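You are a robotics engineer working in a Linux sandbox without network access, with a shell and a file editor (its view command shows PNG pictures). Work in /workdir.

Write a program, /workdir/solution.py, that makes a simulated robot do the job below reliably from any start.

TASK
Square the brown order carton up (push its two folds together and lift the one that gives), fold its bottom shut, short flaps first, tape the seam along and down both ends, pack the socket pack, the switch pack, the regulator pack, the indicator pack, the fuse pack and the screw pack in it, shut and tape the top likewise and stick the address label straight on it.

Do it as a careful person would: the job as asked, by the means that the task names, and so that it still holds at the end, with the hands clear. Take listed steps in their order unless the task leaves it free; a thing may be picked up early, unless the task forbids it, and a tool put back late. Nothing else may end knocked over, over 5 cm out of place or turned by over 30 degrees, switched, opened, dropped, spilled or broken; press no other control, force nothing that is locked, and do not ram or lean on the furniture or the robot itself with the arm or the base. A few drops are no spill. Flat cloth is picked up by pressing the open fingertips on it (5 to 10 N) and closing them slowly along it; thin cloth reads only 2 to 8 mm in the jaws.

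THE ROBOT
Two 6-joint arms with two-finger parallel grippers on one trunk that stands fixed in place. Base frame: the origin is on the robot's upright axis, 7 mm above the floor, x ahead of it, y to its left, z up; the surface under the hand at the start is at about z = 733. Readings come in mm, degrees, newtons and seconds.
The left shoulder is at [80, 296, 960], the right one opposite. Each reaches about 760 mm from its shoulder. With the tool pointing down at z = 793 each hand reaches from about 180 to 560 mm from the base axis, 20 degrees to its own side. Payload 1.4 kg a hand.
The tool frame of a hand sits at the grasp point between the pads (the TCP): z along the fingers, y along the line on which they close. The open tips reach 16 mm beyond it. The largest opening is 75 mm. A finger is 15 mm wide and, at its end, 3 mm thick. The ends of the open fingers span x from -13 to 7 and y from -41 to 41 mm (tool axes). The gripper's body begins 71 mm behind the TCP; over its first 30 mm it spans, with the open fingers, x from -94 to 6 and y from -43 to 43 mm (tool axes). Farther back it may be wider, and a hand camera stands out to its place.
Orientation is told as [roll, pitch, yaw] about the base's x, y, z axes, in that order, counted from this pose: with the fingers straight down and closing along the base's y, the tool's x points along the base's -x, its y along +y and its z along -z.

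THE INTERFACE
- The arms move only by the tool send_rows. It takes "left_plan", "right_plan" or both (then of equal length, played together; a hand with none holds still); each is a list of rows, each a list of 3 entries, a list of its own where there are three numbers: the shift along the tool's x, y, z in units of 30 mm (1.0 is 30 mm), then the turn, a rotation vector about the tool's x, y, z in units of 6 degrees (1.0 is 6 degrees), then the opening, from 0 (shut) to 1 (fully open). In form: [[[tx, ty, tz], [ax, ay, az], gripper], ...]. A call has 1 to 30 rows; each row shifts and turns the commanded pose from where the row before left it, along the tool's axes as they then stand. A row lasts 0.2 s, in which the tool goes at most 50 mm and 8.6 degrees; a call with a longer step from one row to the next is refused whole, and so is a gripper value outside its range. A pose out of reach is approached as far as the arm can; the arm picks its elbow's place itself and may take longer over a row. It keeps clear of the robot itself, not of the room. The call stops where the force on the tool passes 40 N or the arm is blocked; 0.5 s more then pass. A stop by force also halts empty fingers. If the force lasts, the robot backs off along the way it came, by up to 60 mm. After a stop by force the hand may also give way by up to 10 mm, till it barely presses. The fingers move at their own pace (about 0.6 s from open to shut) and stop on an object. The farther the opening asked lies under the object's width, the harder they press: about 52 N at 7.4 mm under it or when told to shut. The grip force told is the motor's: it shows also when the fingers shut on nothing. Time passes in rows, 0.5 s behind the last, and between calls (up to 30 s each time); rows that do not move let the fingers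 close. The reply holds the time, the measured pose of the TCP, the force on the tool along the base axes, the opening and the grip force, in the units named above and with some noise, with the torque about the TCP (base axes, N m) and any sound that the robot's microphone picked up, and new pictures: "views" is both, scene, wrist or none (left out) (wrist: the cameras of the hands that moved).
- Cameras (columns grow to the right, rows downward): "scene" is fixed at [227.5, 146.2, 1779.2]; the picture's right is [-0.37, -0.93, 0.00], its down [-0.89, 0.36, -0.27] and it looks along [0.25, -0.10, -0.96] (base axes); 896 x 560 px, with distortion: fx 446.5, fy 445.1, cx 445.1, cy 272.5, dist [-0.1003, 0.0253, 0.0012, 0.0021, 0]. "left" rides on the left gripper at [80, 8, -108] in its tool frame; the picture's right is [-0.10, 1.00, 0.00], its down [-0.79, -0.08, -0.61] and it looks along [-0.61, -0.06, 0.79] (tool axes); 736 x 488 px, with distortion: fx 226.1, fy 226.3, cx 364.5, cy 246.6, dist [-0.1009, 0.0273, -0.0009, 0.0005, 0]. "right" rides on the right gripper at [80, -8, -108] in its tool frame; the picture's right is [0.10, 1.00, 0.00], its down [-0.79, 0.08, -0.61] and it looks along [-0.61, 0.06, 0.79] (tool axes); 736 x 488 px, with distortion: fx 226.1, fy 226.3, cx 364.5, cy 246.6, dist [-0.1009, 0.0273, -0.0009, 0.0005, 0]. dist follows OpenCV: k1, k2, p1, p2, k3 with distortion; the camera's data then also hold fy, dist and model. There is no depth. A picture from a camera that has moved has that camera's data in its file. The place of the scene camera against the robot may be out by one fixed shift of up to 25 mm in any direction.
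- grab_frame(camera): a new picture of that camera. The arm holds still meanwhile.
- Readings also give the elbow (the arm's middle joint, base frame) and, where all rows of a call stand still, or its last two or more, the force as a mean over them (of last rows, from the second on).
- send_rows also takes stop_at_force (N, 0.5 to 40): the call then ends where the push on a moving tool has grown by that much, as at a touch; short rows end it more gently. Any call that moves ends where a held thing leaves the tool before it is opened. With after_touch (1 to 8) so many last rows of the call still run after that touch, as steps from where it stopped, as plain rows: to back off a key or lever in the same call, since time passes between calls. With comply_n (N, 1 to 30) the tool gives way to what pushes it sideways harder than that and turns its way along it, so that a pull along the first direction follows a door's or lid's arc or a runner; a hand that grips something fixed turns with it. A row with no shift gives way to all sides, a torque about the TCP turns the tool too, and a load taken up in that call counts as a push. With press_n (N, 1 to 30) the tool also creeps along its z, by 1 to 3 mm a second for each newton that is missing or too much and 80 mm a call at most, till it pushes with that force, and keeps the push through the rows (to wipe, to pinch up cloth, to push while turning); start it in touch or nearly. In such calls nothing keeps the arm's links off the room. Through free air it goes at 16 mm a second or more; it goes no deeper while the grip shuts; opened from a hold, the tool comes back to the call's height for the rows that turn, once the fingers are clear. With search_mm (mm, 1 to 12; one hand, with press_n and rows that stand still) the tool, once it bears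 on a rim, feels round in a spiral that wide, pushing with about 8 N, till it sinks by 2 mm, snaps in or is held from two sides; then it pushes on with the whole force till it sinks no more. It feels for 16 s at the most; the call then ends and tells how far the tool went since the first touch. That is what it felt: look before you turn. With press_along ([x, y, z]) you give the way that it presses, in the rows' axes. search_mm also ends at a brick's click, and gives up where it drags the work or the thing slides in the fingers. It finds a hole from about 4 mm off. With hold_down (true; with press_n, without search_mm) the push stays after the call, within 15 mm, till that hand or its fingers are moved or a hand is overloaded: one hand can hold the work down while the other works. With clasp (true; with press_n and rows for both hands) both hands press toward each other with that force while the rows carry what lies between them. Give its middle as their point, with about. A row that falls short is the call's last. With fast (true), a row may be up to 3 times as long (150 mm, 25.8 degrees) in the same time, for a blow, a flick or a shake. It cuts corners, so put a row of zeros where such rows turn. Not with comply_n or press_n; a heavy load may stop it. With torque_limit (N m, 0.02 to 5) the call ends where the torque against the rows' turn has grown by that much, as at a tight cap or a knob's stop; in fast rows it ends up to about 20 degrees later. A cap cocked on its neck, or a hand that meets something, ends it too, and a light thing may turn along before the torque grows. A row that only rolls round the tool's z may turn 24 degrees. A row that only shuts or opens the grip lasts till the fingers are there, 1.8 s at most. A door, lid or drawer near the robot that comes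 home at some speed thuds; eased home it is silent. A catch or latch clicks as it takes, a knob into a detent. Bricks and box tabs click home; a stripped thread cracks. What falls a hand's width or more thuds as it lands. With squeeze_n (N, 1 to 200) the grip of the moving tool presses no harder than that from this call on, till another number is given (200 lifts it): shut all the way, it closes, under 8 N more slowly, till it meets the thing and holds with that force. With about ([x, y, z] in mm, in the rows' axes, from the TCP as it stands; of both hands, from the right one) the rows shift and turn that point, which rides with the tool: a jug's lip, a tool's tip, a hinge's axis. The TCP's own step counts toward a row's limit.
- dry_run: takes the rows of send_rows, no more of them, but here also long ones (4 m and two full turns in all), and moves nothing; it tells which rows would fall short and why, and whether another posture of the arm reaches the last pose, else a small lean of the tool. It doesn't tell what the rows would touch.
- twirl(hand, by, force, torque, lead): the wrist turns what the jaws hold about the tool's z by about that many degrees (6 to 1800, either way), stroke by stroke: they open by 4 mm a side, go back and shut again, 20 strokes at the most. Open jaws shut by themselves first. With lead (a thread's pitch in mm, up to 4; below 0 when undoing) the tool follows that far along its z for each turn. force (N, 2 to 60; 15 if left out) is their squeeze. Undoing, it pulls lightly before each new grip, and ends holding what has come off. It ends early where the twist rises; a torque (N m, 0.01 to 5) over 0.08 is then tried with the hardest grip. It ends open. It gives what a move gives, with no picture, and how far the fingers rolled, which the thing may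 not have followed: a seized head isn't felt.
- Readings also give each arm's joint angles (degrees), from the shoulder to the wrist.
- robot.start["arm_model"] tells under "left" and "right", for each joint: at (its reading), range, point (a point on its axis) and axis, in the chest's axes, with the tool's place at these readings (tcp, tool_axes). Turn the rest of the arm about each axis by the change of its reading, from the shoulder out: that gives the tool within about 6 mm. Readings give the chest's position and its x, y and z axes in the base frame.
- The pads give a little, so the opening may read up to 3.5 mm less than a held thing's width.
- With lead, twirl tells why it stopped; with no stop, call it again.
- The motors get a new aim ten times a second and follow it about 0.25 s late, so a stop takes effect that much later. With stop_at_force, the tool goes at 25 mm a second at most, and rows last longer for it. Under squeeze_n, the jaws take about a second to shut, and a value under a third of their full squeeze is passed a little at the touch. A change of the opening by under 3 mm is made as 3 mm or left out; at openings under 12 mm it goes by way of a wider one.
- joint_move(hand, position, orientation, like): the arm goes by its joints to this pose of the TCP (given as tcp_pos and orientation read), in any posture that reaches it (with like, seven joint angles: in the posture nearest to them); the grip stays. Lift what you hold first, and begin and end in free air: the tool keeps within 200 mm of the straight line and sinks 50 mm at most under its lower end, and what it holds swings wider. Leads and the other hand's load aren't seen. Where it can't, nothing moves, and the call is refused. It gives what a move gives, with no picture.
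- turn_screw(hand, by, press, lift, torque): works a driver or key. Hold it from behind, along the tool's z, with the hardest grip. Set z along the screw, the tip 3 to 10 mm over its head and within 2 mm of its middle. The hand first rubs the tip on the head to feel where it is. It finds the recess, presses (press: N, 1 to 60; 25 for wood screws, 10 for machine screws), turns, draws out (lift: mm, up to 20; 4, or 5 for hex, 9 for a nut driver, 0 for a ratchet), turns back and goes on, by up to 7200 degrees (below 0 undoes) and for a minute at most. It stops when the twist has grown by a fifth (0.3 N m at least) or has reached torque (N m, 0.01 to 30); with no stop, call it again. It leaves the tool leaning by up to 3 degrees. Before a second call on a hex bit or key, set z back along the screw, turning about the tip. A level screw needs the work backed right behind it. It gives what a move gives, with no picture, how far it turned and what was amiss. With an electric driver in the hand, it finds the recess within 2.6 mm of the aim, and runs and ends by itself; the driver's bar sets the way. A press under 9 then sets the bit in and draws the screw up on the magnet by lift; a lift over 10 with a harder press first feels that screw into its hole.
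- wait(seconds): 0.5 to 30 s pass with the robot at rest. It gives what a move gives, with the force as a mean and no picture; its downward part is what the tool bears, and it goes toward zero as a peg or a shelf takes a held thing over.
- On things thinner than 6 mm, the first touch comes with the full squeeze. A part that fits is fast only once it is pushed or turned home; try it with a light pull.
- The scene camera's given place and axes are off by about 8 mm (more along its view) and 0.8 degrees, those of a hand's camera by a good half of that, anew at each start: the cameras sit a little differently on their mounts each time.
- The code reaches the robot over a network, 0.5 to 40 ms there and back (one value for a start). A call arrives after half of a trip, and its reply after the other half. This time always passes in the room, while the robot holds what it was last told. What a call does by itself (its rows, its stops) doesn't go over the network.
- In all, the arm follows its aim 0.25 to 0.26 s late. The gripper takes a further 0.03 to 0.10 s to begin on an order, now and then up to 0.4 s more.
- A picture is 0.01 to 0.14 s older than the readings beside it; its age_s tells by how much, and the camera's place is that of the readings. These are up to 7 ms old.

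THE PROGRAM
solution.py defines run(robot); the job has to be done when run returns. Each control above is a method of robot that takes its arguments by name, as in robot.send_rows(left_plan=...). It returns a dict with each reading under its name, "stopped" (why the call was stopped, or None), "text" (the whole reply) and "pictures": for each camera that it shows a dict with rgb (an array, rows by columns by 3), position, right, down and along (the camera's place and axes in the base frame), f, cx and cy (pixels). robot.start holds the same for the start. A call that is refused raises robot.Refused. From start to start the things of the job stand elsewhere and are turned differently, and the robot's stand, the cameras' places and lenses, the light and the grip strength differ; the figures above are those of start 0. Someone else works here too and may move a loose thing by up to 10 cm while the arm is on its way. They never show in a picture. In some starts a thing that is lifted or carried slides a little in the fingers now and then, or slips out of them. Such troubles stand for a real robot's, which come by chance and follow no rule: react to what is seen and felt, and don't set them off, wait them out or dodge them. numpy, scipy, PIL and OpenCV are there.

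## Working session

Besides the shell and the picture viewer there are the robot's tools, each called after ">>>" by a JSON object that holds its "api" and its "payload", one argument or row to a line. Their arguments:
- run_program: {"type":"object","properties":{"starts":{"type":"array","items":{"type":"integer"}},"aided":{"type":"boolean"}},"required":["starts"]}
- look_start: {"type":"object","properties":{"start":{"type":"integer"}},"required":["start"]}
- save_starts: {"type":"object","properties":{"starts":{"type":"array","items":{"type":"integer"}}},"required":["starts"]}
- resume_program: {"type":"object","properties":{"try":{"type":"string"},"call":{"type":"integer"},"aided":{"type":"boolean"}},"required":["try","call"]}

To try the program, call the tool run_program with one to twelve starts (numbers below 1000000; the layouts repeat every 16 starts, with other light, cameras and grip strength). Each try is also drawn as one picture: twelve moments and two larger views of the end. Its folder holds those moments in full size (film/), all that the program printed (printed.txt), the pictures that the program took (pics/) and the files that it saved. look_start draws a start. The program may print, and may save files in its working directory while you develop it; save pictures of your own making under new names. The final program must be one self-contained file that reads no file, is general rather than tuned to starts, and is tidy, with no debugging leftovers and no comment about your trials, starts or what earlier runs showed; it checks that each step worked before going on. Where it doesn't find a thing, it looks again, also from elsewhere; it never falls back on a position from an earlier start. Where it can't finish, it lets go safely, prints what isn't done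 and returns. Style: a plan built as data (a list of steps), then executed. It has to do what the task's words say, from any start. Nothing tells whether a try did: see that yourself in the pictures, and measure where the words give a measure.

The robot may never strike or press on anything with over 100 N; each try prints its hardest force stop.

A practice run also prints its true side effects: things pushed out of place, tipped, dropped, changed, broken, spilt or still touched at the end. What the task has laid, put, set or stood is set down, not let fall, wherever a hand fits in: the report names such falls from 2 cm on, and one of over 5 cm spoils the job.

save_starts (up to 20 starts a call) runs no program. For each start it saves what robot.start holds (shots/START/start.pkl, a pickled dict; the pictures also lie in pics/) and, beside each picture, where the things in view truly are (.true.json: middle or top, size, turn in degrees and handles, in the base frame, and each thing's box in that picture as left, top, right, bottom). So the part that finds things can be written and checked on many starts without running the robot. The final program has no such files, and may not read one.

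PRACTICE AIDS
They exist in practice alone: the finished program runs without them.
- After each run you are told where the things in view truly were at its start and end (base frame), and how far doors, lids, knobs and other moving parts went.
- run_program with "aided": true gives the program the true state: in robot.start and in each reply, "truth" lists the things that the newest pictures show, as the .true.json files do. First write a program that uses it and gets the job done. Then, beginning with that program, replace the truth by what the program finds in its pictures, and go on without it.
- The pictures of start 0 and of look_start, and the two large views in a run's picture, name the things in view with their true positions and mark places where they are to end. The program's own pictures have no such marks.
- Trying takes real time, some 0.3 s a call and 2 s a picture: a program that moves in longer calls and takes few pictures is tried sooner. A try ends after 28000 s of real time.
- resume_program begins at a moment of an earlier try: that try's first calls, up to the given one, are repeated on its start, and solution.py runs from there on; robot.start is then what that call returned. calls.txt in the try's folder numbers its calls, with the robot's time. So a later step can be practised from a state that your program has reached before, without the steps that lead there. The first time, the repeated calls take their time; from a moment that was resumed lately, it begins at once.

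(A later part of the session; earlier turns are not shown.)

```bash
cd /workdir && sed -n 335,440p src/g_carton.py
```

```text
    return job.world.carton.x[first:first + 2].copy()


def settle(job):
    """From now on the flaps count as standing where they were last seen."""
    job.world.loose = ()
    job.world.carton.x[4:] = np.minimum(job.world.carton.x[4:], 90)


# ---------------------------------------------------------------- taping

ROLLER = vec(233, -33, 30)


def tape_seam(job):
    """Holds the long flaps shut with the left hand and rolls tape up one end, along the seam and down the other."""
    world, carton, gun = job.world, job.world.carton, job.world.gun
    top = rim(world) + 2 * BOARD

    def roller(along, up, lean, push=NOTHING, across=0):
        c, s = cs(lean)
        seat, axes = gun.seat(), np.array([(0, -s, -c), (0, -c, s), (-1, 0, 0)]).T
        return Way(vec(across, along, top + up), axes @ seat.R, (ROLLER - seat.p) @ seat.R, 0, push).on(*carton.pose())

    def roll(stops, push):
        """Rolls from stop to stop, and notes at each whether tape was heard to come off the roll."""
        origin, axes = carton.pose()
        across = 0
        for along, up, lean in stops:
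            off = (job.right.point() - origin) @ axes - (0, along, top + up)
            across = np.clip(across - .5 * off[0], -10, 10)
            give = abs(unit(push)) * np.clip(off, -9, 9)
            stuck = norm(off - give) > 19
            job.move(5, 2, right=roller(along + give[1], up + give[2], lean, push / (1 + stuck), across))
            trace('roll', along, up, *((job.right.point() - origin) @ axes - (0, along, top + up)))  #DEV
            if abs((job.right.point() - origin) @ axes - (0, along, top + up)).max() > 30:
                raise Trouble("the roller left the seam")
            rips.append("rip" in job.heard)
            job.heard = ""

    def astride(up, grip, push):
        return Way(vec(0, 20, top + 2 + up), aim(-90, 37), PAD, grip, -push * EZ).on(*carton.pose())

    def aside(along, azimuth, pitch, twist):
        way = Way(vec(60, along, top + 2), aim(azimuth - carton.x[2], pitch, twist), TIP, 0).on(*carton.pose())
        return [way.but(25 * EZ), way, way.but(force=-12 * EZ)]

    place_carton(job, tape_place(job), 24, 8)
    park_gun(job)
    take_gun(job, TAPING[0])
    before = carton.x.copy()
    views = job.approach(carton, left=job.gaze("left", carton.pose()[0] + top * EZ), right=roller(-165, 0, 8))
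    gauge_seat(job, gun, views, .22)
    if abs(carton.x - before).max() < 5:
        carton.x = before
    job.travel(left=astride(85, 75, 0))
    job.move(8, left=[astride(35, 75, 0), astride(22, 60, 4), astride(10, 52, 8), astride(0, 49, 14)])
    print('   shut', job.left.point() - job.left.goal.point, angles())  #DEV
    if abs(job.left.point()[2] - job.left.goal.point[2]) > 10:
        raise Trouble("the long flaps do not shut")

    job.heard, rips, wall = "", [], LONG + 13
    job.move(10, right=roller(-140, -52, 10))
    job.move(5, 2, right=roller(-wall, -52, 10, EY))
    roll([(-wall, up, 12.5 + up / 20) for up in range(-52, -9, 7)], 4.5 * EY)
    job.move(5, 2, right=[roller(-wall, -10, 12), roller(-129, 8, 12), roller(-118, 19, 12), roller(-102, 18, 12),
                          roller(-102, 13, 12, -EZ)])
    roll([(along, 13, 17 + along / 20) for along in range(-102, -20, 6)], -5 * EZ)
    job.move(10, left=[astride(0, 49, 0), astride(25, 0, 0).but(20 * carton.pose()[1][:, 1])])
    hold = job.easiest("left", aside, [(20, -80, 35, -90), (50, -90, 35, -90), (70, -95, 35, -90)])
    job.move(12, left=hold)
    roll([(along, 13, 22 + .27 * along) for along in range(-21, 106, 6)], -5 * EZ)
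    job.move(5, 2, right=[roller(107, 13, 50), roller(122, 19, 53), roller(139, 8, 56), roller(138, -17, 56),
                          roller(wall, -17, 56, -EY)])
    roll([(wall, up, 56) for up in range(-18, -55, -6)], -4.5 * EY)
    job.move(5, 2, right=[roller(wall, -54, 48, -2 * EY), roller(wall + 1, -54, 40, -2 * EY), roller(wall + 5, -54, 34),
                          roller(150, -45, 40), roller(150, 45, 40)])
    silence, cut = np.diff(np.flatnonzero([True, *rips, True])).max(), "snap" in job.heard
    print('   tape', sum(rips), silence, cut)  #DEV
    job.move(12, left=[hold[1], hold[0].but(30 * EZ)])
    carton.x[6:] = 90
    job.go_home("left")
    put(job, gun, gun.source)
    if folds(job, 6).min() < 75 or not cut:
        raise Trouble("the tape does not hold the flaps")
    if silence > 7:
        raise Trouble("the tape has not stuck all the way")
    settle(job)
```

```bash
cd /workdir && sed -n 315,350p runs/114_start191/trace.txt | cut -c1-200; echo ...; sed -n 135,155p runs/114_start191/trace.txt | cut -c1-200; ls runs/113_start196; grep -n "" runs/113_start196/printed.txt | head -20
```

```text
457      roll 27.0 13.0 -0.2 -2.8 -5.6 lw87 fb90 bt90 lt92 rt91 ft90
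458      ['heard: rip'] lw87 fb90 bt90 lt92 rt91 ft90
458      roll 33.0 13.0 -1.0 -1.7 -5.8 lw87 fb90 bt90 lt92 rt91 ft90
459      roll 39.0 13.0 -1.4 -3.1 -5.8 lw87 fb90 bt90 lt92 rt91 ft90
460      roll 45.0 13.0 -0.8 -2.9 -5.5 lw87 fb90 bt90 lt92 rt91 ft90
461      ['heard: rip'] lw87 fb90 bt90 lt92 rt91 ft90
461      roll 51.0 13.0 -1.4 -4.3 -5.7 lw87 fb90 bt90 lt92 rt91 ft90
462      roll 57.0 13.0 1.3 -1.8 -6.1 lw87 fb90 bt90 lt92 rt91 ft90
463      ['heard: rip'] lw87 fb90 bt90 lt92 rt91 ft90
463      roll 63.0 13.0 -0.3 -0.6 -6.0 lw87 fb90 bt90 lt92 rt91 ft90
464      roll 69.0 13.0 0.2 -1.6 -5.7 lw87 fb90 bt90 lt92 rt91 ft90
465      roll 75.0 13.0 0.4 -3.6 -5.6 lw87 fb90 bt90 lt92 rt91 ft90
466      ['heard: rip'] lw87 fb90 bt90 lt92 rt91 ft90
466      roll 81.0 13.0 0.1 -2.0 -5.8 lw87 fb90 bt90 lt92 rt91 ft90
467      roll 87.0 13.0 -0.2 -2.7 -5.6 lw87 fb90 bt90 lt92 rt91 ft90
468      roll 93.0 13.0 -1.2 -1.2 -6.0 lw87 fb90 bt90 lt92 rt91 ft90
469      ['heard: rip'] lw87 fb90 bt90 lt92 rt91 ft90
469      roll 99.0 13.0 0.1 -2.0 -6.0 lw87 fb90 bt90 lt92 rt91 ft90
470      roll 105.0 13.0 -0.5 -0.1 -5.8 lw87 fb90 bt90 lt92 rt91 ft90
472      ['heard: rip'] lw87 fb90 bt90 lt92 rt91 ft90
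472      roll 126.5 -18.0 -0.9 -1.4 1.6 lw87 fb90 bt90 lt92 rt91 ft90
473      roll 126.5 -24.0 -1.4 -1.2 6.2 lw87 fb90 bt90 lt92 rt91 ft90
474      roll 126.5 -30.0 -0.7 -1.3 5.6 lw87 fb90 bt90 lt92 rt91 ft90
475      ['heard: rip'] lw87 fb90 bt90 lt92 rt91 ft90
475      roll 126.5 -36.0 -0.2 -0.8 6.3 lw87 fb90 bt90 lt92 rt91 ft90
476      roll 126.5 -42.0 0.0 -1.1 6.2 lw87 fb90 bt90 lt92 rt91 ft90
477      roll 126.5 -48.0 0.1 -0.9 5.5 lw87 fb90 bt90 lt92 rt91 ft90
478      ['heard: rip'] lw87 fb90 bt90 lt92 rt91 ft90
478      roll 126.5 -54.0 0.1 -0.9 6.4 lw87 fb90 bt90 lt92 rt91 ft90
480    tape 18 4 False
483   >> ['heard: snap']
485    down [-3 -0 -1] held err [-0 1 -1]
490    see carton [424 -0 53 92 90 90 103 90] d [-1 -0 0] 0.70 err [4 -2 1] lw87 lb90 bt90 lt92 rt91 ft90
490 tape the top seam: the tape does not hold the flaps
502    see carton [424 1 53 92 90 90 112 94] d [0 1 -0] 0.72 err [4 -1 1] 
502    see tape [331 -310 -95] d [-1 -2 1] 0.67  
...
206      roll 87.0 13.0 -0.7 -5.2 -4.3 lw87 bb90 lb94 rb91 fb90
207      roll 93.0 13.0 -1.3 -6.3 -3.9 lw87 bb90 lb94 rb91 fb90
208      roll 99.0 13.0 -0.8 -5.7 -3.8 lw87 bb90 lb94 rb91 fb90
209      ['heard: rip'] lw87 bb90 lb94 rb91 fb90
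209      roll 105.0 13.0 -1.2 -6.9 -3.9 lw87 bb90 lb94 rb91 fb90
211      ['heard: rip'] lw87 bb90 lb94 rb91 fb90
211      roll 126.5 -18.0 1.0 -2.7 3.5 lw87 bb90 lb94 rb91 fb90
212      roll 126.5 -24.0 1.7 -2.0 8.3 lw87 bb90 lb94 rb91 fb90
213      roll 126.5 -30.0 1.6 -1.9 8.9 lw87 bb90 lb94 rb91 fb90
214      ['heard: rip'] lw87 bb90 lb94 rb91 fb90
214      roll 126.5 -36.0 0.8 -2.0 6.3 lw87 bb90 lb94 rb91 fb90
215      roll 126.5 -42.0 0.6 -1.9 8.0 lw87 bb90 lb94 rb91 fb90
216      roll 126.5 -48.0 0.6 -2.0 7.6 lw87 bb90 lb94 rb91 fb90
217      ['heard: rip'] lw87 bb90 lb94 rb91 fb90
217      roll 126.5 -54.0 0.4 -2.0 7.0 lw87 bb90 lb94 rb91 fb90
218   >> ['heard: snap']
219    tape 18 4 True
224    down [-3 -2 -1] held err [-0 2 -1]
229    see carton [424 8 60 88 90 90 91 91] d [-1 -1 -0] 0.60 err [2 -2 0] lw87 bb90 lb94 rb91 fb90
229 == 12 set the carton straight t518 real 894
233    see carton [427 6 35 87 90 90 90 90] d [3 -2 2] 0.64 err [3 -4 -0] lw87 bb90 lb94 rb91 fb90
calls.txt
film
film.png
pics
printed.txt
solution.py
1:tape the bottom seam: the tape does not hold the flaps
```

```bash
cd /workdir && for r in runs/09* runs/10* runs/11*; do [ -f $r/trace.txt ] && grep -H "   tape [0-9]" $r/trace.txt; done > /tmp/tapes.txt; wc -l /tmp/tapes.txt; grep False /tmp/tapes.txt; sed -n 476,492p runs/114_start191/calls.txt | cut -c1-220; sed -n 212,226p runs/114_start191/calls.txt | cut -c1-220
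```

```text
162 /tmp/tapes.txt
runs/096_start128/trace.txt:620    tape 0 0 0 False
runs/114_start191/trace.txt:480    tape 18 4 False
476 1116.1 s send_rows
477 1117.0 s send_rows
478 1117.9 s send_rows
479 1124.5 s send_rows
480 1128.0 s send_rows
481 1130.3 s send_rows
482 1132.8 s send_rows
483 1139.4 s send_rows
484 1140.4 s send_rows
485 1142.7 s send_rows
486 1143.5 s send_rows
487 1145.4 s send_rows
488 1146.7 s send_rows
489 1149.3 s send_rows
490 1150.0 s send_rows
491 1151.0 s send_rows
492 1151.7 s send_rows
212 480.7 s send_rows
213 481.6 s send_rows
214 482.5 s send_rows
215 483.4 s send_rows
216 484.3 s send_rows
217 485.2 s send_rows
218 491.8 s send_rows
219 495.3 s send_rows
220 497.6 s send_rows
221 500.1 s send_rows
222 506.7 s send_rows
223 507.8 s send_rows
224 510.1 s send_rows
225 510.8 s send_rows
226 513.2 s send_rows
```

```bash
cd /workdir && cat src/h_plan.py
```

```text
# ---------------------------------------------------------------- the label

LABEL_SPOT = vec(28, 0, UPRIGHT_RIM + 2 * BOARD)


def label_place(job):
    """The first place to the left at which the carton leaves the tape gun's own place free."""
    gun, carton = job.world.gun, job.world.carton
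    gap = gaps([gun.corners(job.gun_home)])
    places = [vec(job.station[0], y, 0, *carton.x[3:]) for y in range(0, 161, 20)]
    return max(places, key=lambda x: min(45, gap(carton.corners(x)).min()))[:3]


def label_pose(views, origin, axes):
    """Where the label's middle lies in a plane and how it is turned there, if it is there."""
    spots = patch(60, 85)
    chart = np.mean([(lookup(view.rgb, view.project(origin + spots @ axes.T)) / view.grey).min(-1) for view in views], 0)
    dark, light = np.percentile(chart, (40, 92))
    white = cv2.morphologyEx(np.uint8(chart > .45 * dark + .55 * light), cv2.MORPH_CLOSE, np.ones((9, 9)))
    patches = cv2.findContours(white, cv2.RETR_EXTERNAL, cv2.CHAIN_APPROX_SIMPLE)[0]
    for middle, size, turn in map(cv2.minAreaRect, patches):
        if min(size) > 30: print('   label at', vec(*middle) + spots[0, 0, :2], '%.1f' % wrap(turn, 90), vec(*size), '%.1f %.1f' % (dark, light))  #DEV
        if light > 1.3 * dark and 60 < min(size) < 92 and 85 < max(size) < 140:
            return spots[0, 0] + vec(*middle, wrap(turn, 90))
    return None


def peel_label(job):
    feeder = job.world.feeder

    def peel(pitch):
        return [Way(vec(along - 57, 0, 75.5 + up), aim(0, pitch, 90), TIP, grip).on(*feeder.pose())
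                for along, up, grip in ((-36, 58, 75), (-25, 0, 10 + pitch), (15, 2, 10 + pitch), (15, 6, 0), (13, 15, 0),
                                        (9, 25, 0), (0, 35, 0), (-15, 50, 0), (-25, 70, 0), (-25, 150, 0))]

    options = [(20,), (28,), (36,), (44,)]
    job.approach(feeder, right=job.easiest("right", peel, options)[0])
    ways = job.easiest("right", peel, options)
    job.move(8, right=ways[:3])
    if not attempt(job, "pinch the label", lambda job: job.jaws("right", 0)) or job.right.width > 4:
        job.move(3, right=ways[2].but(-7 * ways[2].R[:, 2], grip=job.right.width + 4))
        job.jaws("right", 0)
    job.move(5, right=ways[3:])
    job.right.load, job.right.cargo = (.02, TIP), vec((0, 0, 45, 40), (0, 0, 85, 40))


def dab(job, along, push):
    """Ways that bring a left fingertip down on the label, so far from its middle."""
    way = Way(LABEL_SPOT + (0, along, 1), aim(-50, 50), PAD, 0).on(*job.world.carton.pose())
    return [way.but(15 * EZ), way, way.but(force=-push * EZ), way, way.but(15 * EZ)]


def lay_label(job):
    """Peels the label off, sees how it hangs in the jaws, lays it straight on the carton and pins it there."""
    carton, seat = job.world.carton, NOTHING

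    def held(back, up, grip=0):
        axes = rot(EZ, -seat[2])
        point = LABEL_SPOT - axes @ vec(seat[0], 38 + back, -up)
        return Way(point, axes @ aim(90, 30, 90), TIP, grip).on(*carton.pose())

    if not job.right.load[0]:
        peel_label(job)
    job.approach(carton, left=Way(LABEL_SPOT + (0, 170, 210), aim(-33, 45, 45), CAMERA, 0).on(*carton.pose()),
                 right=held(0, 130))
    job.move(8, right=held(0, 85))
    slope = carton.pose()[1] @ rot(EX, -33)
    seat = label_pose(job.views("left"), job.right.point(TIP) + 40 * slope[:, 1], slope)
    if seat is None:
        job.right.unload()
        raise Trouble("the label is not in the jaws")
    job.move(8, right=[held(0, 85), held(0, 8)])
    job.right.cargo = job.right.cargo[:0]
    job.travel(left=dab(job, 32, 0)[0].but(25 * EZ))
    job.move(6, left=dab(job, 32, 5) + dab(job, 7, 8)[:3])
    job.jaws("right", 11)
    job.right.unload()
    job.move(4, right=held(60, 8, 11))
    job.move(right=held(90, 50, 11))
    job.move(8, left=dab(job, 7, 0)[3:])


def rub_label(job):
    carton = job.world.carton
    ways = [way for along in (-12, -30, -47, 12, 30, 47) for way in dab(job, along, 5)]
    job.travel(left=ways[0])
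    job.move(8, left=ways + [ways[-1].but(35 * EZ)])
    views = job.behold(carton)
    job.find(carton, views)
    origin, axes = carton.pose()
    pose = label_pose(views, origin + axes @ LABEL_SPOT, axes)
    if pose is None or abs(pose[2]) > 6:
        raise Trouble("the label does not lie straight on the carton")


# ---------------------------------------------------------------- the plan

def station(job):
    return job.station


def closing(end):
    return [(f"set the carton for the {end} flaps", bring_carton, station),
            (f"fold the short {end} flaps", fold_flaps, True),
            (f"turn the carton for the {end} seam", bring_carton, tape_place),
            (f"fold the long {end} flaps", fold_flaps, False),
            (f"tape the {end} seam", tape_seam)]


def make_plan():
    return [("survey the table", survey),
            ("move the tape gun aside", park_gun),
            ("move the packs aside", gather_packs, True),
            ("slide the flat carton to the middle", slide_flat),
            ("bring the packs within reach", gather_packs, False),
            ("square the carton up", square_up),
            ("stand the carton bottom up", roll_over, LYING),
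            *closing("bottom"),
            ("set the carton straight", bring_carton, station),
            ("tip the carton on its side", roll_over, UPTURNED),
            ("stand the carton on its bottom", roll_over, TIPPED),
            *((f"pack the {name}", stow, name) for name in PACKS),
            *closing("top"),
            ("set the carton for the label", bring_carton, label_place),
            ("put the tape gun back", return_gun),
            ("lay the address label on", lay_label),
            ("press the label down", rub_label),
            ("take the hands away", Job.go_home, *HANDS)]


def retreat(job, arm):
    """A pose a little above the hand's present one and, where it can be, back along its fingers."""
    if arm.goal.p[2] > job.world.level + 320:
        return arm.goal
    back = NOTHING if arm.load[0] else 35 * arm.goal.R[:, 2]
    ways = [arm.goal.but(shift) for shift in (25 * EZ - back, 35 * EZ, 35 * EZ + 20 * EX, NOTHING)]
    return max(ways, key=lambda way: min(2, arm.slack(way)))


def let_go(job):
    """After some trouble: eases off, backs away, sets down what is held and looks at everything anew."""
    world = job.world
    held = {thing.holder.hand: thing for thing in world.things if thing.holder}
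    for hand, thing in list(held.items()):
        if job.arm[hand].width < thing.grasp.grip - 8:
            part_with(held.pop(hand))
    for arm in job.arm.values():
        arm.rest()
    job.move(**{hand: arm.goal.but(grip=arm.width + 15 if hand not in held and arm.width > arm.grip + 5 else None)
                for hand, arm in job.arm.items()})
    job.move(15, **{hand: retreat(job, arm) for hand, arm in job.arm.items()})
    job.anchor()
    for thing in held.values():
        put(job, thing, thing.source)
    views = job.behold(world.carton) + job.overview()
    for thing in world.things:
        world.find(thing, views)


def attempt(job, title, *actions):
    try:
        for action in actions:
            action(job)
    except Trouble as trouble:
        print(f"{title}: {trouble}")
        return False
    return True


def carry_out(job, step):
    title, action, *arguments = step

    def act(job):
        action(job, *arguments)

    return attempt(job, title, act) or any(attempt(job, title, let_go, act) for _ in range(TRIES - 1))


TRIES = 6


def run(robot):
    job, plan = Job(robot), make_plan()
    for i, step in enumerate(plan):
        if not carry_out(job, step):
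            attempt(job, "let go", let_go)
            print("Not done:", "; ".join(title for title, *_ in plan[i:]))
            return
```

>>> {"api": "run_program", "payload": {
  "starts": [215,216,217,218,219,220,221,222,223,224,225,226]
}}

```text
start 215: the program ran to its end; ended at 1352 s after 563 calls; force stops 0; side effects: none; picture: runs/115_start215/film.png
truly, at the start (base frame, mm): brown order carton middle [314.0, 146.0, 734.0], turned -55.0 degrees; socket pack middle [158.0, 512.0, 754.0], turned -73.0 degrees; brown order carton inside top [276.0, 119.0, 811.0], turned -55.0 degrees; switch pack middle [406.0, 405.0, 754.0], turned -135.0 degrees; regulator pack middle [310.0, 585.0, 753.0], turned 178.0 degrees; indicator pack middle [225.0, 329.0, 746.0], turned -134.0 degrees; fuse pack middle [532.0, 191.0, 748.0], turned 92.0 degrees; screw pack middle [502.0, 482.0, 747.0], turned 4.0 degrees; address label middle [589.0, -313.0, 808.0], turned -112.0 degrees; brown order carton front bottom flap middle [240.0, 93.0, 734.0], turned to 0.0 degrees (shut 90.0, open 0.0); brown order carton back bottom flap middle [327.0, -29.0, 743.0], turned to 0.0 degrees (shut 90.0, open 0.0); brown order carton left bottom flap middle [222.0, 124.0, 741.0], turned to 0.0 degrees (shut 90.0, open 0.0); brown order carton back wall middle [401.0, 24.0, 743.0], turned to 178.0 degrees (shut 90.0, open 0.0); brown order carton left wall middle [294.0, 175.0, 741.0], turned to 2.0 degrees (shut 90.0, open 0.0); brown order carton left top flap middle [365.0, 225.0, 741.0], turned to 0.0 degrees (shut 90.0, open 0.0); brown order carton front top flap middle [388.0, 199.0, 734.0], turned to 0.0 degrees (shut 90.0, open 0.0)
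truly, at the end (base frame, mm): brown order carton middle [492.0, 116.0, 787.0], turned -94.0 degrees; address label middle [445.0, 119.0, 843.0], turned -5.0 degrees; brown order carton left top flap middle [422.0, 192.0, 835.0], turned to 93.0 degrees (shut 90.0, open 0.0); brown order carton left wall middle [424.0, 230.0, 787.0], turned to 87.4 degrees (shut 90.0, open 0.0); brown order carton back top flap middle [376.0, 118.0, 840.0], turned to 90.2 degrees (shut 90.0, open 0.0); brown order carton front top flap middle [454.0, 119.0, 840.0], turned to 90.0 degrees (shut 90.0, open 0.0); label feeder middle [613.0, -322.0, 770.0], turned -112.0 degrees; brown order carton back wall middle [338.0, 121.0, 787.0], turned to 92.6 degrees (shut 90.0, open 0.0); brown order carton right top flap middle [408.0, 45.0, 836.0], turned to 90.2 degrees (shut 90.0, open 0.0); red tape gun middle [499.0, -116.0, 761.0], turned 6.0 degrees; carton leaflet middle [727.0, 180.0, 865.0], turned -82.0 degrees; brown order carton right wall middle [407.0, 7.0, 787.0], turned to 87.4 degrees (shut 90.0, open 0.0)
truly, parts that move: brown order carton front bottom flap turns from 90 (shut) to 0 (open) degrees: 0 at the start, 0 to 90.4 on the way, 90 at the end; brown order carton back bottom flap turns from 90 (shut) to 0 (open) degrees: 0 at the start, 0 to 90.4 on the way, 90 at the end; brown order carton left bottom flap turns from 90 (shut) to 0 (open) degrees: 0 at the start, 0 to 151.7 on the way, 89.7 at the end; brown order carton back wall turns from 90 (shut) to 0 (open) degrees: 178 at the start, 45 to 178 on the way, 92.6 at the end; brown order carton left wall turns from 90 (shut) to 0 (open) degrees: 2 at the start, 2 to 135 on the way, 87.4 at the end; brown order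 carton left top flap turns from 90 (shut) to 0 (open) degrees: 0 at the start, -1.5 to 153.4 on the way, 93 at the end; brown order carton front top flap turns from 90 (shut) to 0 (open) degrees: 0 at the start, 0 to 90.4 on the way, 90 at the end; brown order carton back top flap turns from 90 (shut) to 0 (open) degrees: 0 at the start, 0 to 90.4 on the way, 90.2 at the end

start 216: the program ran to its end; ended at 1456 s after 625 calls; force stops 0; side effects: none; picture: runs/115_start216/film.png
truly, at the start (base frame, mm): brown order carton middle [393.0, 168.0, 751.0], turned -67.0 degrees; socket pack middle [450.0, 486.0, 771.0], turned -56.0 degrees; brown order carton inside top [349.0, 149.0, 827.0], turned -67.0 degrees; switch pack middle [317.0, 369.0, 771.0], turned -98.0 degrees; regulator pack middle [627.0, 375.0, 770.0], turned -23.0 degrees; indicator pack middle [718.0, 209.0, 763.0], turned 36.0 degrees; fuse pack middle [604.0, 243.0, 765.0], turned -67.0 degrees; screw pack middle [532.0, 324.0, 764.0], turned 2.0 degrees; address label middle [369.0, -438.0, 824.0], turned -90.0 degrees; brown order carton left bottom flap middle [298.0, 165.0, 757.0], turned to 0.0 degrees (shut 90.0, open 0.0); brown order carton back bottom flap middle [368.0, -6.0, 760.0], turned to 0.0 degrees (shut 90.0, open 0.0); brown order carton left wall middle [379.0, 200.0, 757.0], turned to 2.0 degrees (shut 90.0, open 0.0); brown order carton front bottom flap middle [309.0, 132.0, 751.0], turned to 0.0 degrees (shut 90.0, open 0.0); brown order carton back wall middle [452.0, 30.0, 760.0], turned to 178.0 degrees (shut 90.0, open 0.0); brown order carton left top flap middle [459.0, 235.0, 757.0], turned to 0.0 degrees (shut 90.0, open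 0.0); brown order carton front top flap middle [476.0, 204.0, 751.0], turned to 0.0 degrees (shut 90.0, open 0.0)
truly, at the end (base frame, mm): brown order carton middle [489.0, 0.0, 804.0], turned -96.0 degrees; address label middle [440.0, 6.0, 859.0], turned -6.0 degrees; label feeder middle [395.0, -439.0, 786.0], turned -90.0 degrees; red tape gun middle [416.0, -266.0, 778.0], turned -12.0 degrees; brown order carton left top flap middle [422.0, 78.0, 852.0], turned to 91.6 degrees (shut 90.0, open 0.0); brown order carton left wall middle [425.0, 116.0, 804.0], turned to 87.4 degrees (shut 90.0, open 0.0); brown order carton right top flap middle [403.0, -68.0, 853.0], turned to 90.3 degrees (shut 90.0, open 0.0); brown order carton right wall middle [400.0, -106.0, 804.0], turned to 87.4 degrees (shut 90.0, open 0.0); brown order carton back top flap middle [374.0, 6.0, 857.0], turned to 90.2 degrees (shut 90.0, open 0.0); brown order carton front top flap middle [451.0, 4.0, 857.0], turned to 90.2 degrees (shut 90.0, open 0.0); brown order carton back wall middle [336.0, 10.0, 804.0], turned to 92.6 degrees (shut 90.0, open 0.0)
truly, parts that move: brown order carton left bottom flap turns from 90 (shut) to 0 (open) degrees: 0 at the start, 0 to 152.3 on the way, 89.7 at the end; brown order carton back bottom flap turns from 90 (shut) to 0 (open) degrees: 0 at the start, 0 to 90.4 on the way, 90 at the end; brown order carton left wall turns from 90 (shut) to 0 (open) degrees: 2 at the start, 2 to 135 on the way, 87.4 at the end; brown order carton front bottom flap turns from 90 (shut) to 0 (open) degrees: 0 at the start, 0 to 90.4 on the way, 90 at the end; brown order carton back wall turns from 90 (shut) to 0 (open) degrees: 178 at the start, 45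 to 178 on the way, 92.6 at the end; brown order carton left top flap turns from 90 (shut) to 0 (open) degrees: 0 at the start, -1.5 to 151.4 on the way, 91.6 at the end; brown order carton front top flap turns from 90 (shut) to 0 (open) degrees: 0 at the start, 0 to 90.4 on the way, 90.2 at the end; brown order carton right bottom flap turns from 90 (shut) to 0 (open) degrees: -0 at the start, -0 to 151.6 on the way, 89.7 at the end
pack the switch pack: the switch pack has slid in the jaws
pack the screw pack: stopped in row 7 (left hand): the held thing left the tool; the commanded pose is now the measured one

start 217: the program ran to its end; ended at 1392 s after 586 calls; force stops 0; side effects: none; picture: runs/115_start217/film.png
truly, at the start (base frame, mm): brown order carton middle [393.0, 2.0, 735.0], turned -93.0 degrees; socket pack middle [305.0, 208.0, 755.0], turned -88.0 degrees; brown order carton inside top [346.0, 5.0, 811.0], turned -93.0 degrees; switch pack middle [317.0, 401.0, 755.0], turned 124.0 degrees; regulator pack middle [598.0, 79.0, 754.0], turned 57.0 degrees; indicator pack middle [490.0, 281.0, 747.0], turned 145.0 degrees; fuse pack middle [420.0, 174.0, 749.0], turned -61.0 degrees; screw pack middle [608.0, 161.0, 748.0], turned -24.0 degrees; address label middle [438.0, -506.0, 808.0], turned -93.0 degrees; red tape gun middle [376.0, -352.0, 762.0], turned -3.0 degrees; brown order carton left wall middle [395.0, 37.0, 741.0], turned to 2.0 degrees (shut 90.0, open 0.0); label feeder middle [464.0, -508.0, 770.0], turned -93.0 degrees; brown order carton left bottom flap middle [308.0, 42.0, 741.0], turned to 0.0 degrees (shut 90.0, open 0.0); brown order carton left top flap middle [482.0, 32.0, 741.0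], turned to 0.0 degrees (shut 90.0, open 0.0); brown order carton front bottom flap middle [302.0, 7.0, 735.0], turned to 0.0 degrees (shut 90.0, open 0.0); brown order carton front top flap middle [484.0, -3.0, 735.0], turned to 0.0 degrees (shut 90.0, open 0.0)
truly, at the end (base frame, mm): brown order carton middle [484.0, -1.0, 788.0], turned -97.0 degrees; address label middle [432.0, 7.0, 843.0], turned -7.0 degrees; red tape gun middle [376.0, -350.0, 762.0], turned -3.0 degrees; label feeder middle [464.0, -508.0, 770.0], turned -93.0 degrees; brown order carton left top flap middle [418.0, 78.0, 837.0], turned to 90.0 degrees (shut 90.0, open 0.0); brown order carton left wall middle [421.0, 117.0, 788.0], turned to 87.4 degrees (shut 90.0, open 0.0); brown order carton right top flap middle [397.0, -67.0, 836.0], turned to 92.2 degrees (shut 90.0, open 0.0); brown order carton right wall middle [393.0, -105.0, 788.0], turned to 87.4 degrees (shut 90.0, open 0.0); brown order carton back top flap middle [369.0, 7.0, 841.0], turned to 90.2 degrees (shut 90.0, open 0.0); brown order carton front top flap middle [446.0, 4.0, 841.0], turned to 90.3 degrees (shut 90.0, open 0.0); brown order carton back wall middle [331.0, 12.0, 788.0], turned to 92.6 degrees (shut 90.0, open 0.0)
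truly, parts that move: brown order carton left wall turns from 90 (shut) to 0 (open) degrees: 2 at the start, 2 to 135 on the way, 87.4 at the end; brown order carton left bottom flap turns from 90 (shut) to 0 (open) degrees: 0 at the start, 0 to 152.3 on the way, 89.7 at the end; brown order carton left top flap turns from 90 (shut) to 0 (open) degrees: 0 at the start, -1.5 to 148.3 on the way, 90 at the end; brown order carton front bottom flap turns from 90 (shut) to 0 (open) degrees: 0 at the start, 0 to 90.4 on the way, 90 at the end; brown order carton front top flap turns from 90 (shut) to 0 (open) degrees: 0 at the start, 0 to 90.4 on the way, 90.3 at the end; brown order carton right wall turns from 90 (shut) to 0 (open) degrees: 2 at the start, 2 to 90.8 on the way, 87.4 at the end; brown order carton back wall turns from 90 (shut) to 0 (open) degrees: 178 at the start, 45 to 178 on the way, 92.6 at the end; brown order carton right bottom flap turns from 90 (shut) to 0 (open) degrees: -0 at the start, -0 to 155.5 on the way, 89.7 at the end
move the packs aside: the socket pack lies elsewhere now

start 218: the program ran to its end; ended at 1424 s after 611 calls; force stops 0; side effects: none; picture: runs/115_start218/film.png
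truly, at the start (base frame, mm): brown order carton middle [489.0, 69.0, 736.0], turned -88.0 degrees; socket pack middle [602.0, 272.0, 756.0], turned 158.0 degrees; brown order carton inside top [442.0, 67.0, 813.0], turned -88.0 degrees; switch pack middle [410.0, 289.0, 756.0], turned -162.0 degrees; regulator pack middle [705.0, 265.0, 755.0], turned -99.0 degrees; indicator pack middle [496.0, 355.0, 748.0], turned 168.0 degrees; fuse pack middle [696.0, 123.0, 750.0], turned -18.0 degrees; screw pack middle [704.0, 338.0, 749.0], turned 59.0 degrees; address label middle [525.0, -463.0, 810.0], turned -125.0 degrees; brown order carton back bottom flap middle [404.0, -84.0, 745.0], turned to 0.0 degrees (shut 90.0, open 0.0); brown order carton front bottom flap middle [397.0, 65.0, 736.0], turned to 0.0 degrees (shut 90.0, open 0.0); brown order carton back wall middle [495.0, -81.0, 745.0], turned to 178.0 degrees (shut 90.0, open 0.0); brown order carton left bottom flap middle [400.0, 101.0, 743.0], turned to 0.0 degrees (shut 90.0, open 0.0); brown order carton left wall middle [487.0, 104.0, 743.0], turned to 2.0 degrees (shut 90.0, open 0.0); brown order carton back top flap middle [586.0, -77.0, 745.0], turned to 0.0 degrees (shut 90.0, open 0.0); brown order carton front top flap middle [580.0, 73.0, 736.0], turned to 0.0 degrees (shut 90.0, open 0.0)
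truly, at the end (base frame, mm): brown order carton middle [486.0, -3.0, 789.0], turned -97.0 degrees; address label middle [435.0, 1.0, 844.0], turned -6.0 degrees; label feeder middle [547.0, -478.0, 772.0], turned -125.0 degrees; brown order carton left top flap middle [420.0, 76.0, 838.0], turned to 90.5 degrees (shut 90.0, open 0.0); brown order carton left wall middle [422.0, 114.0, 789.0], turned to 87.4 degrees (shut 90.0, open 0.0); brown order carton right top flap middle [399.0, -70.0, 837.0], turned to 93.1 degrees (shut 90.0, open 0.0); brown order carton right wall middle [396.0, -108.0, 789.0], turned to 87.4 degrees (shut 90.0, open 0.0); red tape gun middle [588.0, -281.0, 763.0], turned 4.0 degrees; brown order carton back top flap middle [371.0, 4.0, 842.0], turned to 90.3 degrees (shut 90.0, open 0.0); brown order carton front top flap middle [448.0, 1.0, 842.0], turned to 90.3 degrees (shut 90.0, open 0.0); brown order carton back wall middle [333.0, 8.0, 789.0], turned to 92.6 degrees (shut 90.0, open 0.0)
truly, parts that move: brown order carton back bottom flap turns from 90 (shut) to 0 (open) degrees: 0 at the start, 0 to 90.4 on the way, 90 at the end; brown order carton front bottom flap turns from 90 (shut) to 0 (open) degrees: 0 at the start, 0 to 90.3 on the way, 90 at the end; brown order carton back wall turns from 90 (shut) to 0 (open) degrees: 178 at the start, 45 to 178 on the way, 92.6 at the end; brown order carton left bottom flap turns from 90 (shut) to 0 (open) degrees: 0 at the start, 0 to 150 on the way, 89.7 at the end; brown order carton left wall turns from 90 (shut) to 0 (open) degrees: 2 at the start, 2 to 135 on the way, 87.4 at the end; brown order carton back top flap turns from 90 (shut) to 0 (open) degrees: 0 at the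 start, 0 to 90.4 on the way, 90.3 at the end; brown order carton front top flap turns from 90 (shut) to 0 (open) degrees: 0 at the start, -1.5 to 90.3 on the way, 90.3 at the end; brown order carton left top flap turns from 90 (shut) to 0 (open) degrees: 0 at the start, -1.5 to 149.4 on the way, 90.5 at the end
move the packs aside: the jaws closed to 1 mm on the switch pack

start 219: the program ran to its end; ended at 1371 s after 582 calls; force stops 0; side effects: none; picture: runs/115_start219/film.png
truly, at the start (base frame, mm): socket pack middle [505.0, 566.0, 769.0], turned -94.0 degrees; brown order carton inside top [486.0, 242.0, 826.0], turned -89.0 degrees; switch pack middle [381.0, 609.0, 769.0], turned 8.0 degrees; regulator pack middle [670.0, 584.0, 768.0], turned 17.0 degrees; indicator pack middle [366.0, 398.0, 761.0], turned -156.0 degrees; fuse pack middle [399.0, 498.0, 763.0], turned 171.0 degrees; screw pack middle [717.0, 488.0, 762.0], turned -83.0 degrees; address label middle [726.0, -303.0, 823.0], turned -110.0 degrees; brown order carton back bottom flap middle [443.0, 91.0, 758.0], turned to 0.0 degrees (shut 90.0, open 0.0); brown order carton right bottom flap middle [447.0, 56.0, 752.0], turned to -0.0 degrees (shut 90.0, open 0.0); brown order carton left bottom flap middle [445.0, 277.0, 756.0], turned to 0.0 degrees (shut 90.0, open 0.0); brown order carton front bottom flap middle [442.0, 241.0, 749.0], turned to 0.0 degrees (shut 90.0, open 0.0); brown order carton back wall middle [534.0, 92.0, 758.0], turned to 178.0 degrees (shut 90.0, open 0.0); brown order carton right wall middle [535.0, 57.0, 752.0], turned to 2.0 degrees (shut 90.0, open 0.0); brown order carton left wall middle [533.0, 277.0, 756.0],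 turned to 2.0 degrees (shut 90.0, open 0.0); brown order carton right top flap middle [622.0, 58.0, 752.0], turned to -0.0 degrees (shut 90.0, open 0.0)
truly, at the end (base frame, mm): brown order carton middle [534.0, 81.0, 802.0], turned -94.0 degrees; regulator pack middle [434.0, 91.0, 774.0], turned 175.0 degrees; address label middle [483.0, 83.0, 857.0], turned -4.0 degrees; brown order carton left top flap middle [464.0, 156.0, 851.0], turned to 91.0 degrees (shut 90.0, open 0.0); brown order carton left wall middle [464.0, 194.0, 802.0], turned to 87.4 degrees (shut 90.0, open 0.0); brown order carton back top flap middle [419.0, 82.0, 855.0], turned to 90.2 degrees (shut 90.0, open 0.0); brown order carton front top flap middle [496.0, 84.0, 855.0], turned to 90.3 degrees (shut 90.0, open 0.0); brown order carton back wall middle [380.0, 84.0, 802.0], turned to 92.6 degrees (shut 90.0, open 0.0); brown order carton right top flap middle [451.0, 9.0, 850.0], turned to 92.3 degrees (shut 90.0, open 0.0); brown order carton right wall middle [450.0, -29.0, 802.0], turned to 87.4 degrees (shut 90.0, open 0.0); label feeder middle [750.0, -312.0, 785.0], turned -110.0 degrees; red tape gun middle [614.0, -108.0, 776.0], turned 20.0 degrees
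truly, parts that move: brown order carton back bottom flap turns from 90 (shut) to 0 (open) degrees: 0 at the start, 0 to 90.4 on the way, 90 at the end; brown order carton right bottom flap turns from 90 (shut) to 0 (open) degrees: -0 at the start, -0 to 153.9 on the way, 89.7 at the end; brown order carton left bottom flap turns from 90 (shut) to 0 (open) degrees: 0 at the start, 0 to 150.4 on the way, 89.7 at the end; brown order carton front bottom flap turns from 90 (shut) to 0 (open) degrees: 0 at the start, 0 to 90.4 on the way, 90 at the end; brown order carton back wall turns from 90 (shut) to 0 (open) degrees: 178 at the start, 45 to 178 on the way, 92.6 at the end; brown order carton right wall turns from 90 (shut) to 0 (open) degrees: 2 at the start, 2 to 135 on the way, 87.4 at the end; brown order carton left wall turns from 90 (shut) to 0 (open) degrees: 2 at the start, 2 to 135 on the way, 87.4 at the end; brown order carton right top flap turns from 90 (shut) to 0 (open) degrees: -0 at the start, -0.1 to 152.3 on the way, 92.3 at the end
put the tape gun back: stopped in row 5 (right hand): the held thing left the tool; the commanded pose is now the measured one

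start 220: the program ran to its end; ended at 1423 s after 596 calls; force stops 0; side effects: none; picture: runs/115_start220/film.png
truly, at the start (base frame, mm): brown order carton middle [356.0, 48.0, 746.0], turned -82.0 degrees; socket pack middle [352.0, 236.0, 766.0], turned 82.0 degrees; brown order carton inside top [310.0, 41.0, 823.0], turned -82.0 degrees; switch pack middle [345.0, 477.0, 766.0], turned -52.0 degrees; regulator pack middle [481.0, 269.0, 765.0], turned -144.0 degrees; indicator pack middle [505.0, 407.0, 758.0], turned 131.0 degrees; fuse pack middle [632.0, 131.0, 760.0], turned -121.0 degrees; screw pack middle [595.0, 282.0, 759.0], turned 53.0 degrees; address label middle [628.0, -435.0, 819.0], turned -87.0 degrees; brown order carton front bottom flap middle [266.0, 35.0, 746.0], turned to 0.0 degrees (shut 90.0, open 0.0); brown order carton left bottom flap middle [265.0, 71.0, 753.0], turned to 0.0 degrees (shut 90.0, open 0.0); brown order carton back bottom flap middle [286.0, -113.0, 755.0], turned to 0.0 degrees (shut 90.0, open 0.0); brown order carton left wall middle [352.0, 83.0, 753.0], turned to 2.0 degrees (shut 90.0, open 0.0); brown order carton back wall middle [377.0, -101.0, 755.0], turned to 178.0 degrees (shut 90.0, open 0.0); brown order carton front top flap middle [447.0, 60.0, 746.0], turned to 0.0 degrees (shut 90.0, open 0.0); brown order carton left top flap middle [438.0, 95.0, 753.0], turned to 0.0 degrees (shut 90.0, open 0.0)
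truly, at the end (base frame, mm): brown order carton middle [485.0, 1.0, 799.0], turned -96.0 degrees; address label middle [436.0, 7.0, 854.0], turned -5.0 degrees; red tape gun middle [492.0, -250.0, 773.0], turned -4.0 degrees; brown order carton left top flap middle [418.0, 79.0, 848.0], turned to 90.5 degrees (shut 90.0, open 0.0); brown order carton left wall middle [420.0, 117.0, 799.0], turned to 87.4 degrees (shut 90.0, open 0.0); brown order carton right top flap middle [399.0, -67.0, 848.0], turned to 90.5 degrees (shut 90.0, open 0.0); brown order carton right wall middle [397.0, -105.0, 799.0], turned to 87.4 degrees (shut 90.0, open 0.0); label feeder middle [653.0, -433.0, 782.0], turned -87.0 degrees; brown order carton back top flap middle [370.0, 7.0, 852.0], turned to 90.2 degrees (shut 90.0, open 0.0); brown order carton front top flap middle [447.0, 5.0, 852.0], turned to 90.3 degrees (shut 90.0, open 0.0); brown order carton back wall middle [332.0, 11.0, 799.0], turned to 92.6 degrees (shut 90.0, open 0.0)
truly, parts that move: brown order carton front bottom flap turns from 90 (shut) to 0 (open) degrees: 0 at the start, 0 to 90.4 on the way, 90 at the end; brown order carton left bottom flap turns from 90 (shut) to 0 (open) degrees: 0 at the start, 0 to 151.8 on the way, 89.7 at the end; brown order carton back bottom flap turns from 90 (shut) to 0 (open) degrees: 0 at the start, 0 to 90.4 on the way, 90 at the end; brown order carton left wall turns from 90 (shut) to 0 (open) degrees: 2 at the start, 2 to 135 on the way, 87.4 at the end; brown order carton back wall turns from 90 (shut) to 0 (open) degrees: 178 at the start, 45 to 178 on the way, 92.6 at the end; brown order carton front top flap turns from 90 (shut) to 0 (open) degrees: 0 at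 the start, 0 to 90.3 on the way, 90.3 at the end; brown order carton left top flap turns from 90 (shut) to 0 (open) degrees: 0 at the start, -1.5 to 149.5 on the way, 90.5 at the end; brown order carton back top flap turns from 90 (shut) to 0 (open) degrees: 0 at the start, -0.1 to 90.3 on the way, 90.2 at the end
pack the socket pack: the socket pack lies elsewhere now

start 221: the program ran to its end; ended at 1336 s after 565 calls; force stops 0; side effects: none; picture: runs/115_start221/film.png
truly, at the start (base frame, mm): brown order carton middle [488.0, 120.0, 746.0], turned -68.0 degrees; socket pack middle [436.0, 344.0, 766.0], turned -138.0 degrees; brown order carton inside top [445.0, 102.0, 823.0], turned -68.0 degrees; switch pack middle [364.0, 438.0, 766.0], turned -46.0 degrees; regulator pack middle [443.0, 534.0, 765.0], turned 169.0 degrees; indicator pack middle [466.0, 441.0, 758.0], turned -59.0 degrees; fuse pack middle [709.0, 97.0, 760.0], turned 106.0 degrees; screw pack middle [559.0, 454.0, 759.0], turned 176.0 degrees; address label middle [536.0, -347.0, 819.0], turned -81.0 degrees; brown order carton front bottom flap middle [404.0, 86.0, 746.0], turned to 0.0 degrees (shut 90.0, open 0.0); brown order carton left bottom flap middle [394.0, 120.0, 752.0], turned to 0.0 degrees (shut 90.0, open 0.0); brown order carton back bottom flap middle [459.0, -53.0, 755.0], turned to 0.0 degrees (shut 90.0, open 0.0); brown order carton left wall middle [475.0, 152.0, 752.0], turned to 2.0 degrees (shut 90.0, open 0.0); brown order carton back wall middle [544.0, -20.0, 755.0], turned to 178.0 degrees (shut 90.0, open 0.0); brown order carton left top flap middle [557.0, 185.0, 752.0], turned to 0.0 degrees (shut 90.0, open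 0.0); red tape gun middle [555.0, -188.0, 773.0], turned 2.0 degrees
truly, at the end (base frame, mm): brown order carton middle [494.0, 14.0, 799.0], turned -94.0 degrees; address label middle [445.0, 20.0, 854.0], turned -4.0 degrees; label feeder middle [561.0, -343.0, 782.0], turned -81.0 degrees; brown order carton left top flap middle [424.0, 90.0, 848.0], turned to 90.0 degrees (shut 90.0, open 0.0); brown order carton left wall middle [425.0, 128.0, 799.0], turned to 87.4 degrees (shut 90.0, open 0.0); brown order carton right top flap middle [410.0, -57.0, 848.0], turned to 90.3 degrees (shut 90.0, open 0.0); brown order carton right wall middle [409.0, -95.0, 799.0], turned to 87.4 degrees (shut 90.0, open 0.0); red tape gun middle [565.0, -177.0, 773.0], turned 4.0 degrees; brown order carton back top flap middle [379.0, 16.0, 852.0], turned to 90.2 degrees (shut 90.0, open 0.0); brown order carton front top flap middle [456.0, 17.0, 852.0], turned to 90.3 degrees (shut 90.0, open 0.0); brown order carton back wall middle [341.0, 19.0, 799.0], turned to 92.6 degrees (shut 90.0, open 0.0)
truly, parts that move: brown order carton front bottom flap turns from 90 (shut) to 0 (open) degrees: 0 at the start, 0 to 90.4 on the way, 90 at the end; brown order carton left bottom flap turns from 90 (shut) to 0 (open) degrees: 0 at the start, 0 to 150.3 on the way, 89.7 at the end; brown order carton back bottom flap turns from 90 (shut) to 0 (open) degrees: 0 at the start, 0 to 90.4 on the way, 90 at the end; brown order carton left wall turns from 90 (shut) to 0 (open) degrees: 2 at the start, 2 to 135 on the way, 87.4 at the end; brown order carton back wall turns from 90 (shut) to 0 (open) degrees: 178 at the start, 45 to 178 on the way, 92.6 at the end; brown order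 carton left top flap turns from 90 (shut) to 0 (open) degrees: 0 at the start, -1.5 to 147.4 on the way, 90 at the end; brown order carton front top flap turns from 90 (shut) to 0 (open) degrees: 0 at the start, -0.1 to 90.3 on the way, 90.3 at the end; brown order carton right bottom flap turns from 90 (shut) to 0 (open) degrees: -0 at the start, -0 to 151.5 on the way, 89.7 at the end
pack the switch pack: stopped in row 7 (left hand): the held thing left the tool; the commanded pose is now the measured one

start 222: the program ran to its end; ended at 1424 s after 604 calls; force stops 0; side effects: none; picture: runs/115_start222/film.png
truly, at the start (base frame, mm): brown order carton middle [449.0, 106.0, 746.0], turned -86.0 degrees; socket pack middle [414.0, 280.0, 766.0], turned -98.0 degrees; brown order carton inside top [402.0, 102.0, 822.0], turned -86.0 degrees; switch pack middle [490.0, 369.0, 766.0], turned -117.0 degrees; regulator pack middle [628.0, 290.0, 765.0], turned -155.0 degrees; indicator pack middle [432.0, 571.0, 758.0], turned -173.0 degrees; fuse pack middle [601.0, 383.0, 760.0], turned -119.0 degrees; screw pack middle [749.0, 438.0, 759.0], turned 49.0 degrees; address label middle [509.0, -388.0, 819.0], turned -107.0 degrees; brown order carton back bottom flap middle [369.0, -50.0, 755.0], turned to 0.0 degrees (shut 90.0, open 0.0); brown order carton front bottom flap middle [358.0, 99.0, 746.0], turned to 0.0 degrees (shut 90.0, open 0.0); brown order carton left bottom flap middle [359.0, 134.0, 752.0], turned to 0.0 degrees (shut 90.0, open 0.0); brown order carton back wall middle [460.0, -44.0, 755.0], turned to 178.0 degrees (shut 90.0, open 0.0); brown order carton left wall middle [447.0, 141.0, 752.0], turned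 to 2.0 degrees (shut 90.0, open 0.0); brown order carton back top flap middle [551.0, -37.0, 755.0], turned to 0.0 degrees (shut 90.0, open 0.0); brown order carton front top flap middle [540.0, 113.0, 746.0], turned to 0.0 degrees (shut 90.0, open 0.0)
truly, at the end (base frame, mm): brown order carton middle [511.0, 1.0, 799.0], turned -91.0 degrees; address label middle [461.0, 2.0, 854.0], turned -1.0 degrees; label feeder middle [534.0, -395.0, 781.0], turned -107.0 degrees; brown order carton left top flap middle [437.0, 73.0, 847.0], turned to 90.8 degrees (shut 90.0, open 0.0); brown order carton left wall middle [436.0, 111.0, 799.0], turned to 87.4 degrees (shut 90.0, open 0.0); brown order carton right top flap middle [431.0, -74.0, 848.0], turned to 89.9 degrees (shut 90.0, open 0.0); brown order carton right wall middle [432.0, -113.0, 799.0], turned to 87.4 degrees (shut 90.0, open 0.0); red tape gun middle [569.0, -208.0, 773.0], turned 0.0 degrees; brown order carton back top flap middle [395.0, -3.0, 852.0], turned to 90.2 degrees (shut 90.0, open 0.0); brown order carton front top flap middle [473.0, 2.0, 852.0], turned to 90.1 degrees (shut 90.0, open 0.0); brown order carton back wall middle [357.0, -2.0, 799.0], turned to 92.6 degrees (shut 90.0, open 0.0)
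truly, parts that move: brown order carton back bottom flap turns from 90 (shut) to 0 (open) degrees: 0 at the start, 0 to 90.3 on the way, 90 at the end; brown order carton front bottom flap turns from 90 (shut) to 0 (open) degrees: 0 at the start, 0 to 90.4 on the way, 90 at the end; brown order carton left bottom flap turns from 90 (shut) to 0 (open) degrees: 0 at the start, 0 to 150.8 on the way, 89.7 at the end; brown order carton back wall turns from 90 (shut) to 0 (open) degrees: 178 at the start, 45 to 178 on the way, 92.6 at the end; brown order carton left wall turns from 90 (shut) to 0 (open) degrees: 2 at the start, 2 to 135 on the way, 87.4 at the end; brown order carton back top flap turns from 90 (shut) to 0 (open) degrees: 0 at the start, 0 to 90.3 on the way, 90.2 at the end; brown order carton front top flap turns from 90 (shut) to 0 (open) degrees: 0 at the start, -0.2 to 90.3 on the way, 90.1 at the end; brown order carton left top flap turns from 90 (shut) to 0 (open) degrees: 0 at the start, -0.9 to 149.9 on the way, 90.8 at the end

start 223: the program ran to its end; ended at 1329 s after 567 calls; force stops 0; side effects: none; picture: runs/115_start223/film.png
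truly, at the start (base frame, mm): brown order carton middle [382.0, 189.0, 744.0], turned -46.0 degrees; socket pack middle [372.0, 440.0, 764.0], turned -16.0 degrees; brown order carton inside top [348.0, 156.0, 821.0], turned -46.0 degrees; switch pack middle [262.0, 466.0, 764.0], turned 74.0 degrees; regulator pack middle [414.0, 578.0, 763.0], turned -13.0 degrees; indicator pack middle [479.0, 477.0, 756.0], turned 143.0 degrees; fuse pack middle [529.0, 336.0, 758.0], turned 17.0 degrees; screw pack middle [584.0, 464.0, 757.0], turned 50.0 degrees; address label middle [469.0, -323.0, 817.0], turned -95.0 degrees; brown order carton front bottom flap middle [317.0, 125.0, 744.0], turned to 0.0 degrees (shut 90.0, open 0.0); brown order carton back bottom flap middle [421.0, 18.0, 753.0], turned to 0.0 degrees (shut 90.0, open 0.0); brown order carton left bottom flap middle [295.0, 153.0, 750.0], turned to 0.0 degrees (shut 90.0, open 0.0); brown order carton left wall middle [357.0, 214.0, 750.0], turned to 2.0 degrees (shut 90.0, open 0.0); brown order carton back wall middle [487.0, 82.0, 753.0], turned to 178.0 degrees (shut 90.0, open 0.0); red tape gun middle [531.0, -103.0, 771.0], turned 17.0 degrees; brown order carton left top flap middle [420.0, 275.0, 750.0], turned to 0.0 degrees (shut 90.0, open 0.0)
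truly, at the end (base frame, mm): brown order carton middle [489.0, 112.0, 797.0], turned -95.0 degrees; address label middle [442.0, 119.0, 852.0], turned -4.0 degrees; brown order carton left top flap middle [419.0, 192.0, 845.0], turned to 91.5 degrees (shut 90.0, open 0.0); brown order carton left wall middle [422.0, 230.0, 797.0], turned to 89.6 degrees (shut 90.0, open 0.0); label feeder middle [495.0, -325.0, 780.0], turned -95.0 degrees; brown order carton back top flap middle [374.0, 122.0, 850.0], turned to 90.2 degrees (shut 90.0, open 0.0); brown order carton front top flap middle [451.0, 116.0, 850.0], turned to 90.2 degrees (shut 90.0, open 0.0); brown order carton back wall middle [336.0, 125.0, 797.0], turned to 90.4 degrees (shut 90.0, open 0.0); brown order carton right top flap middle [405.0, 45.0, 846.0], turned to 89.9 degrees (shut 90.0, open 0.0); red tape gun middle [533.0, -101.0, 771.0], turned 17.0 degrees; brown order carton right wall middle [402.0, 7.0, 797.0], turned to 89.6 degrees (shut 90.0, open 0.0)
truly, parts that move: brown order carton front bottom flap turns from 90 (shut) to 0 (open) degrees: 0 at the start, 0 to 90.4 on the way, 90 at the end; brown order carton back bottom flap turns from 90 (shut) to 0 (open) degrees: 0 at the start, 0 to 90.4 on the way, 90 at the end; brown order carton left bottom flap turns from 90 (shut) to 0 (open) degrees: 0 at the start, 0 to 154.9 on the way, 89.7 at the end; brown order carton left wall turns from 90 (shut) to 0 (open) degrees: 2 at the start, 2 to 135 on the way, 89.6 at the end; brown order carton back wall turns from 90 (shut) to 0 (open) degrees: 178 at the start, 45 to 178 on the way, 90.4 at the end; brown order carton left top flap turns from 90 (shut) to 0 (open) degrees: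 0 at the start, -1.4 to 151.2 on the way, 91.5 at the end; brown order carton front top flap turns from 90 (shut) to 0 (open) degrees: 0 at the start, 0 to 90.3 on the way, 90.2 at the end; brown order carton back top flap turns from 90 (shut) to 0 (open) degrees: 0 at the start, 0 to 90.4 on the way, 90.2 at the end
pack the regulator pack: the regulator pack lies elsewhere now

start 224: the program ran to its end; ended at 1386 s after 585 calls; force stops 0; side effects: none; picture: runs/115_start224/film.png
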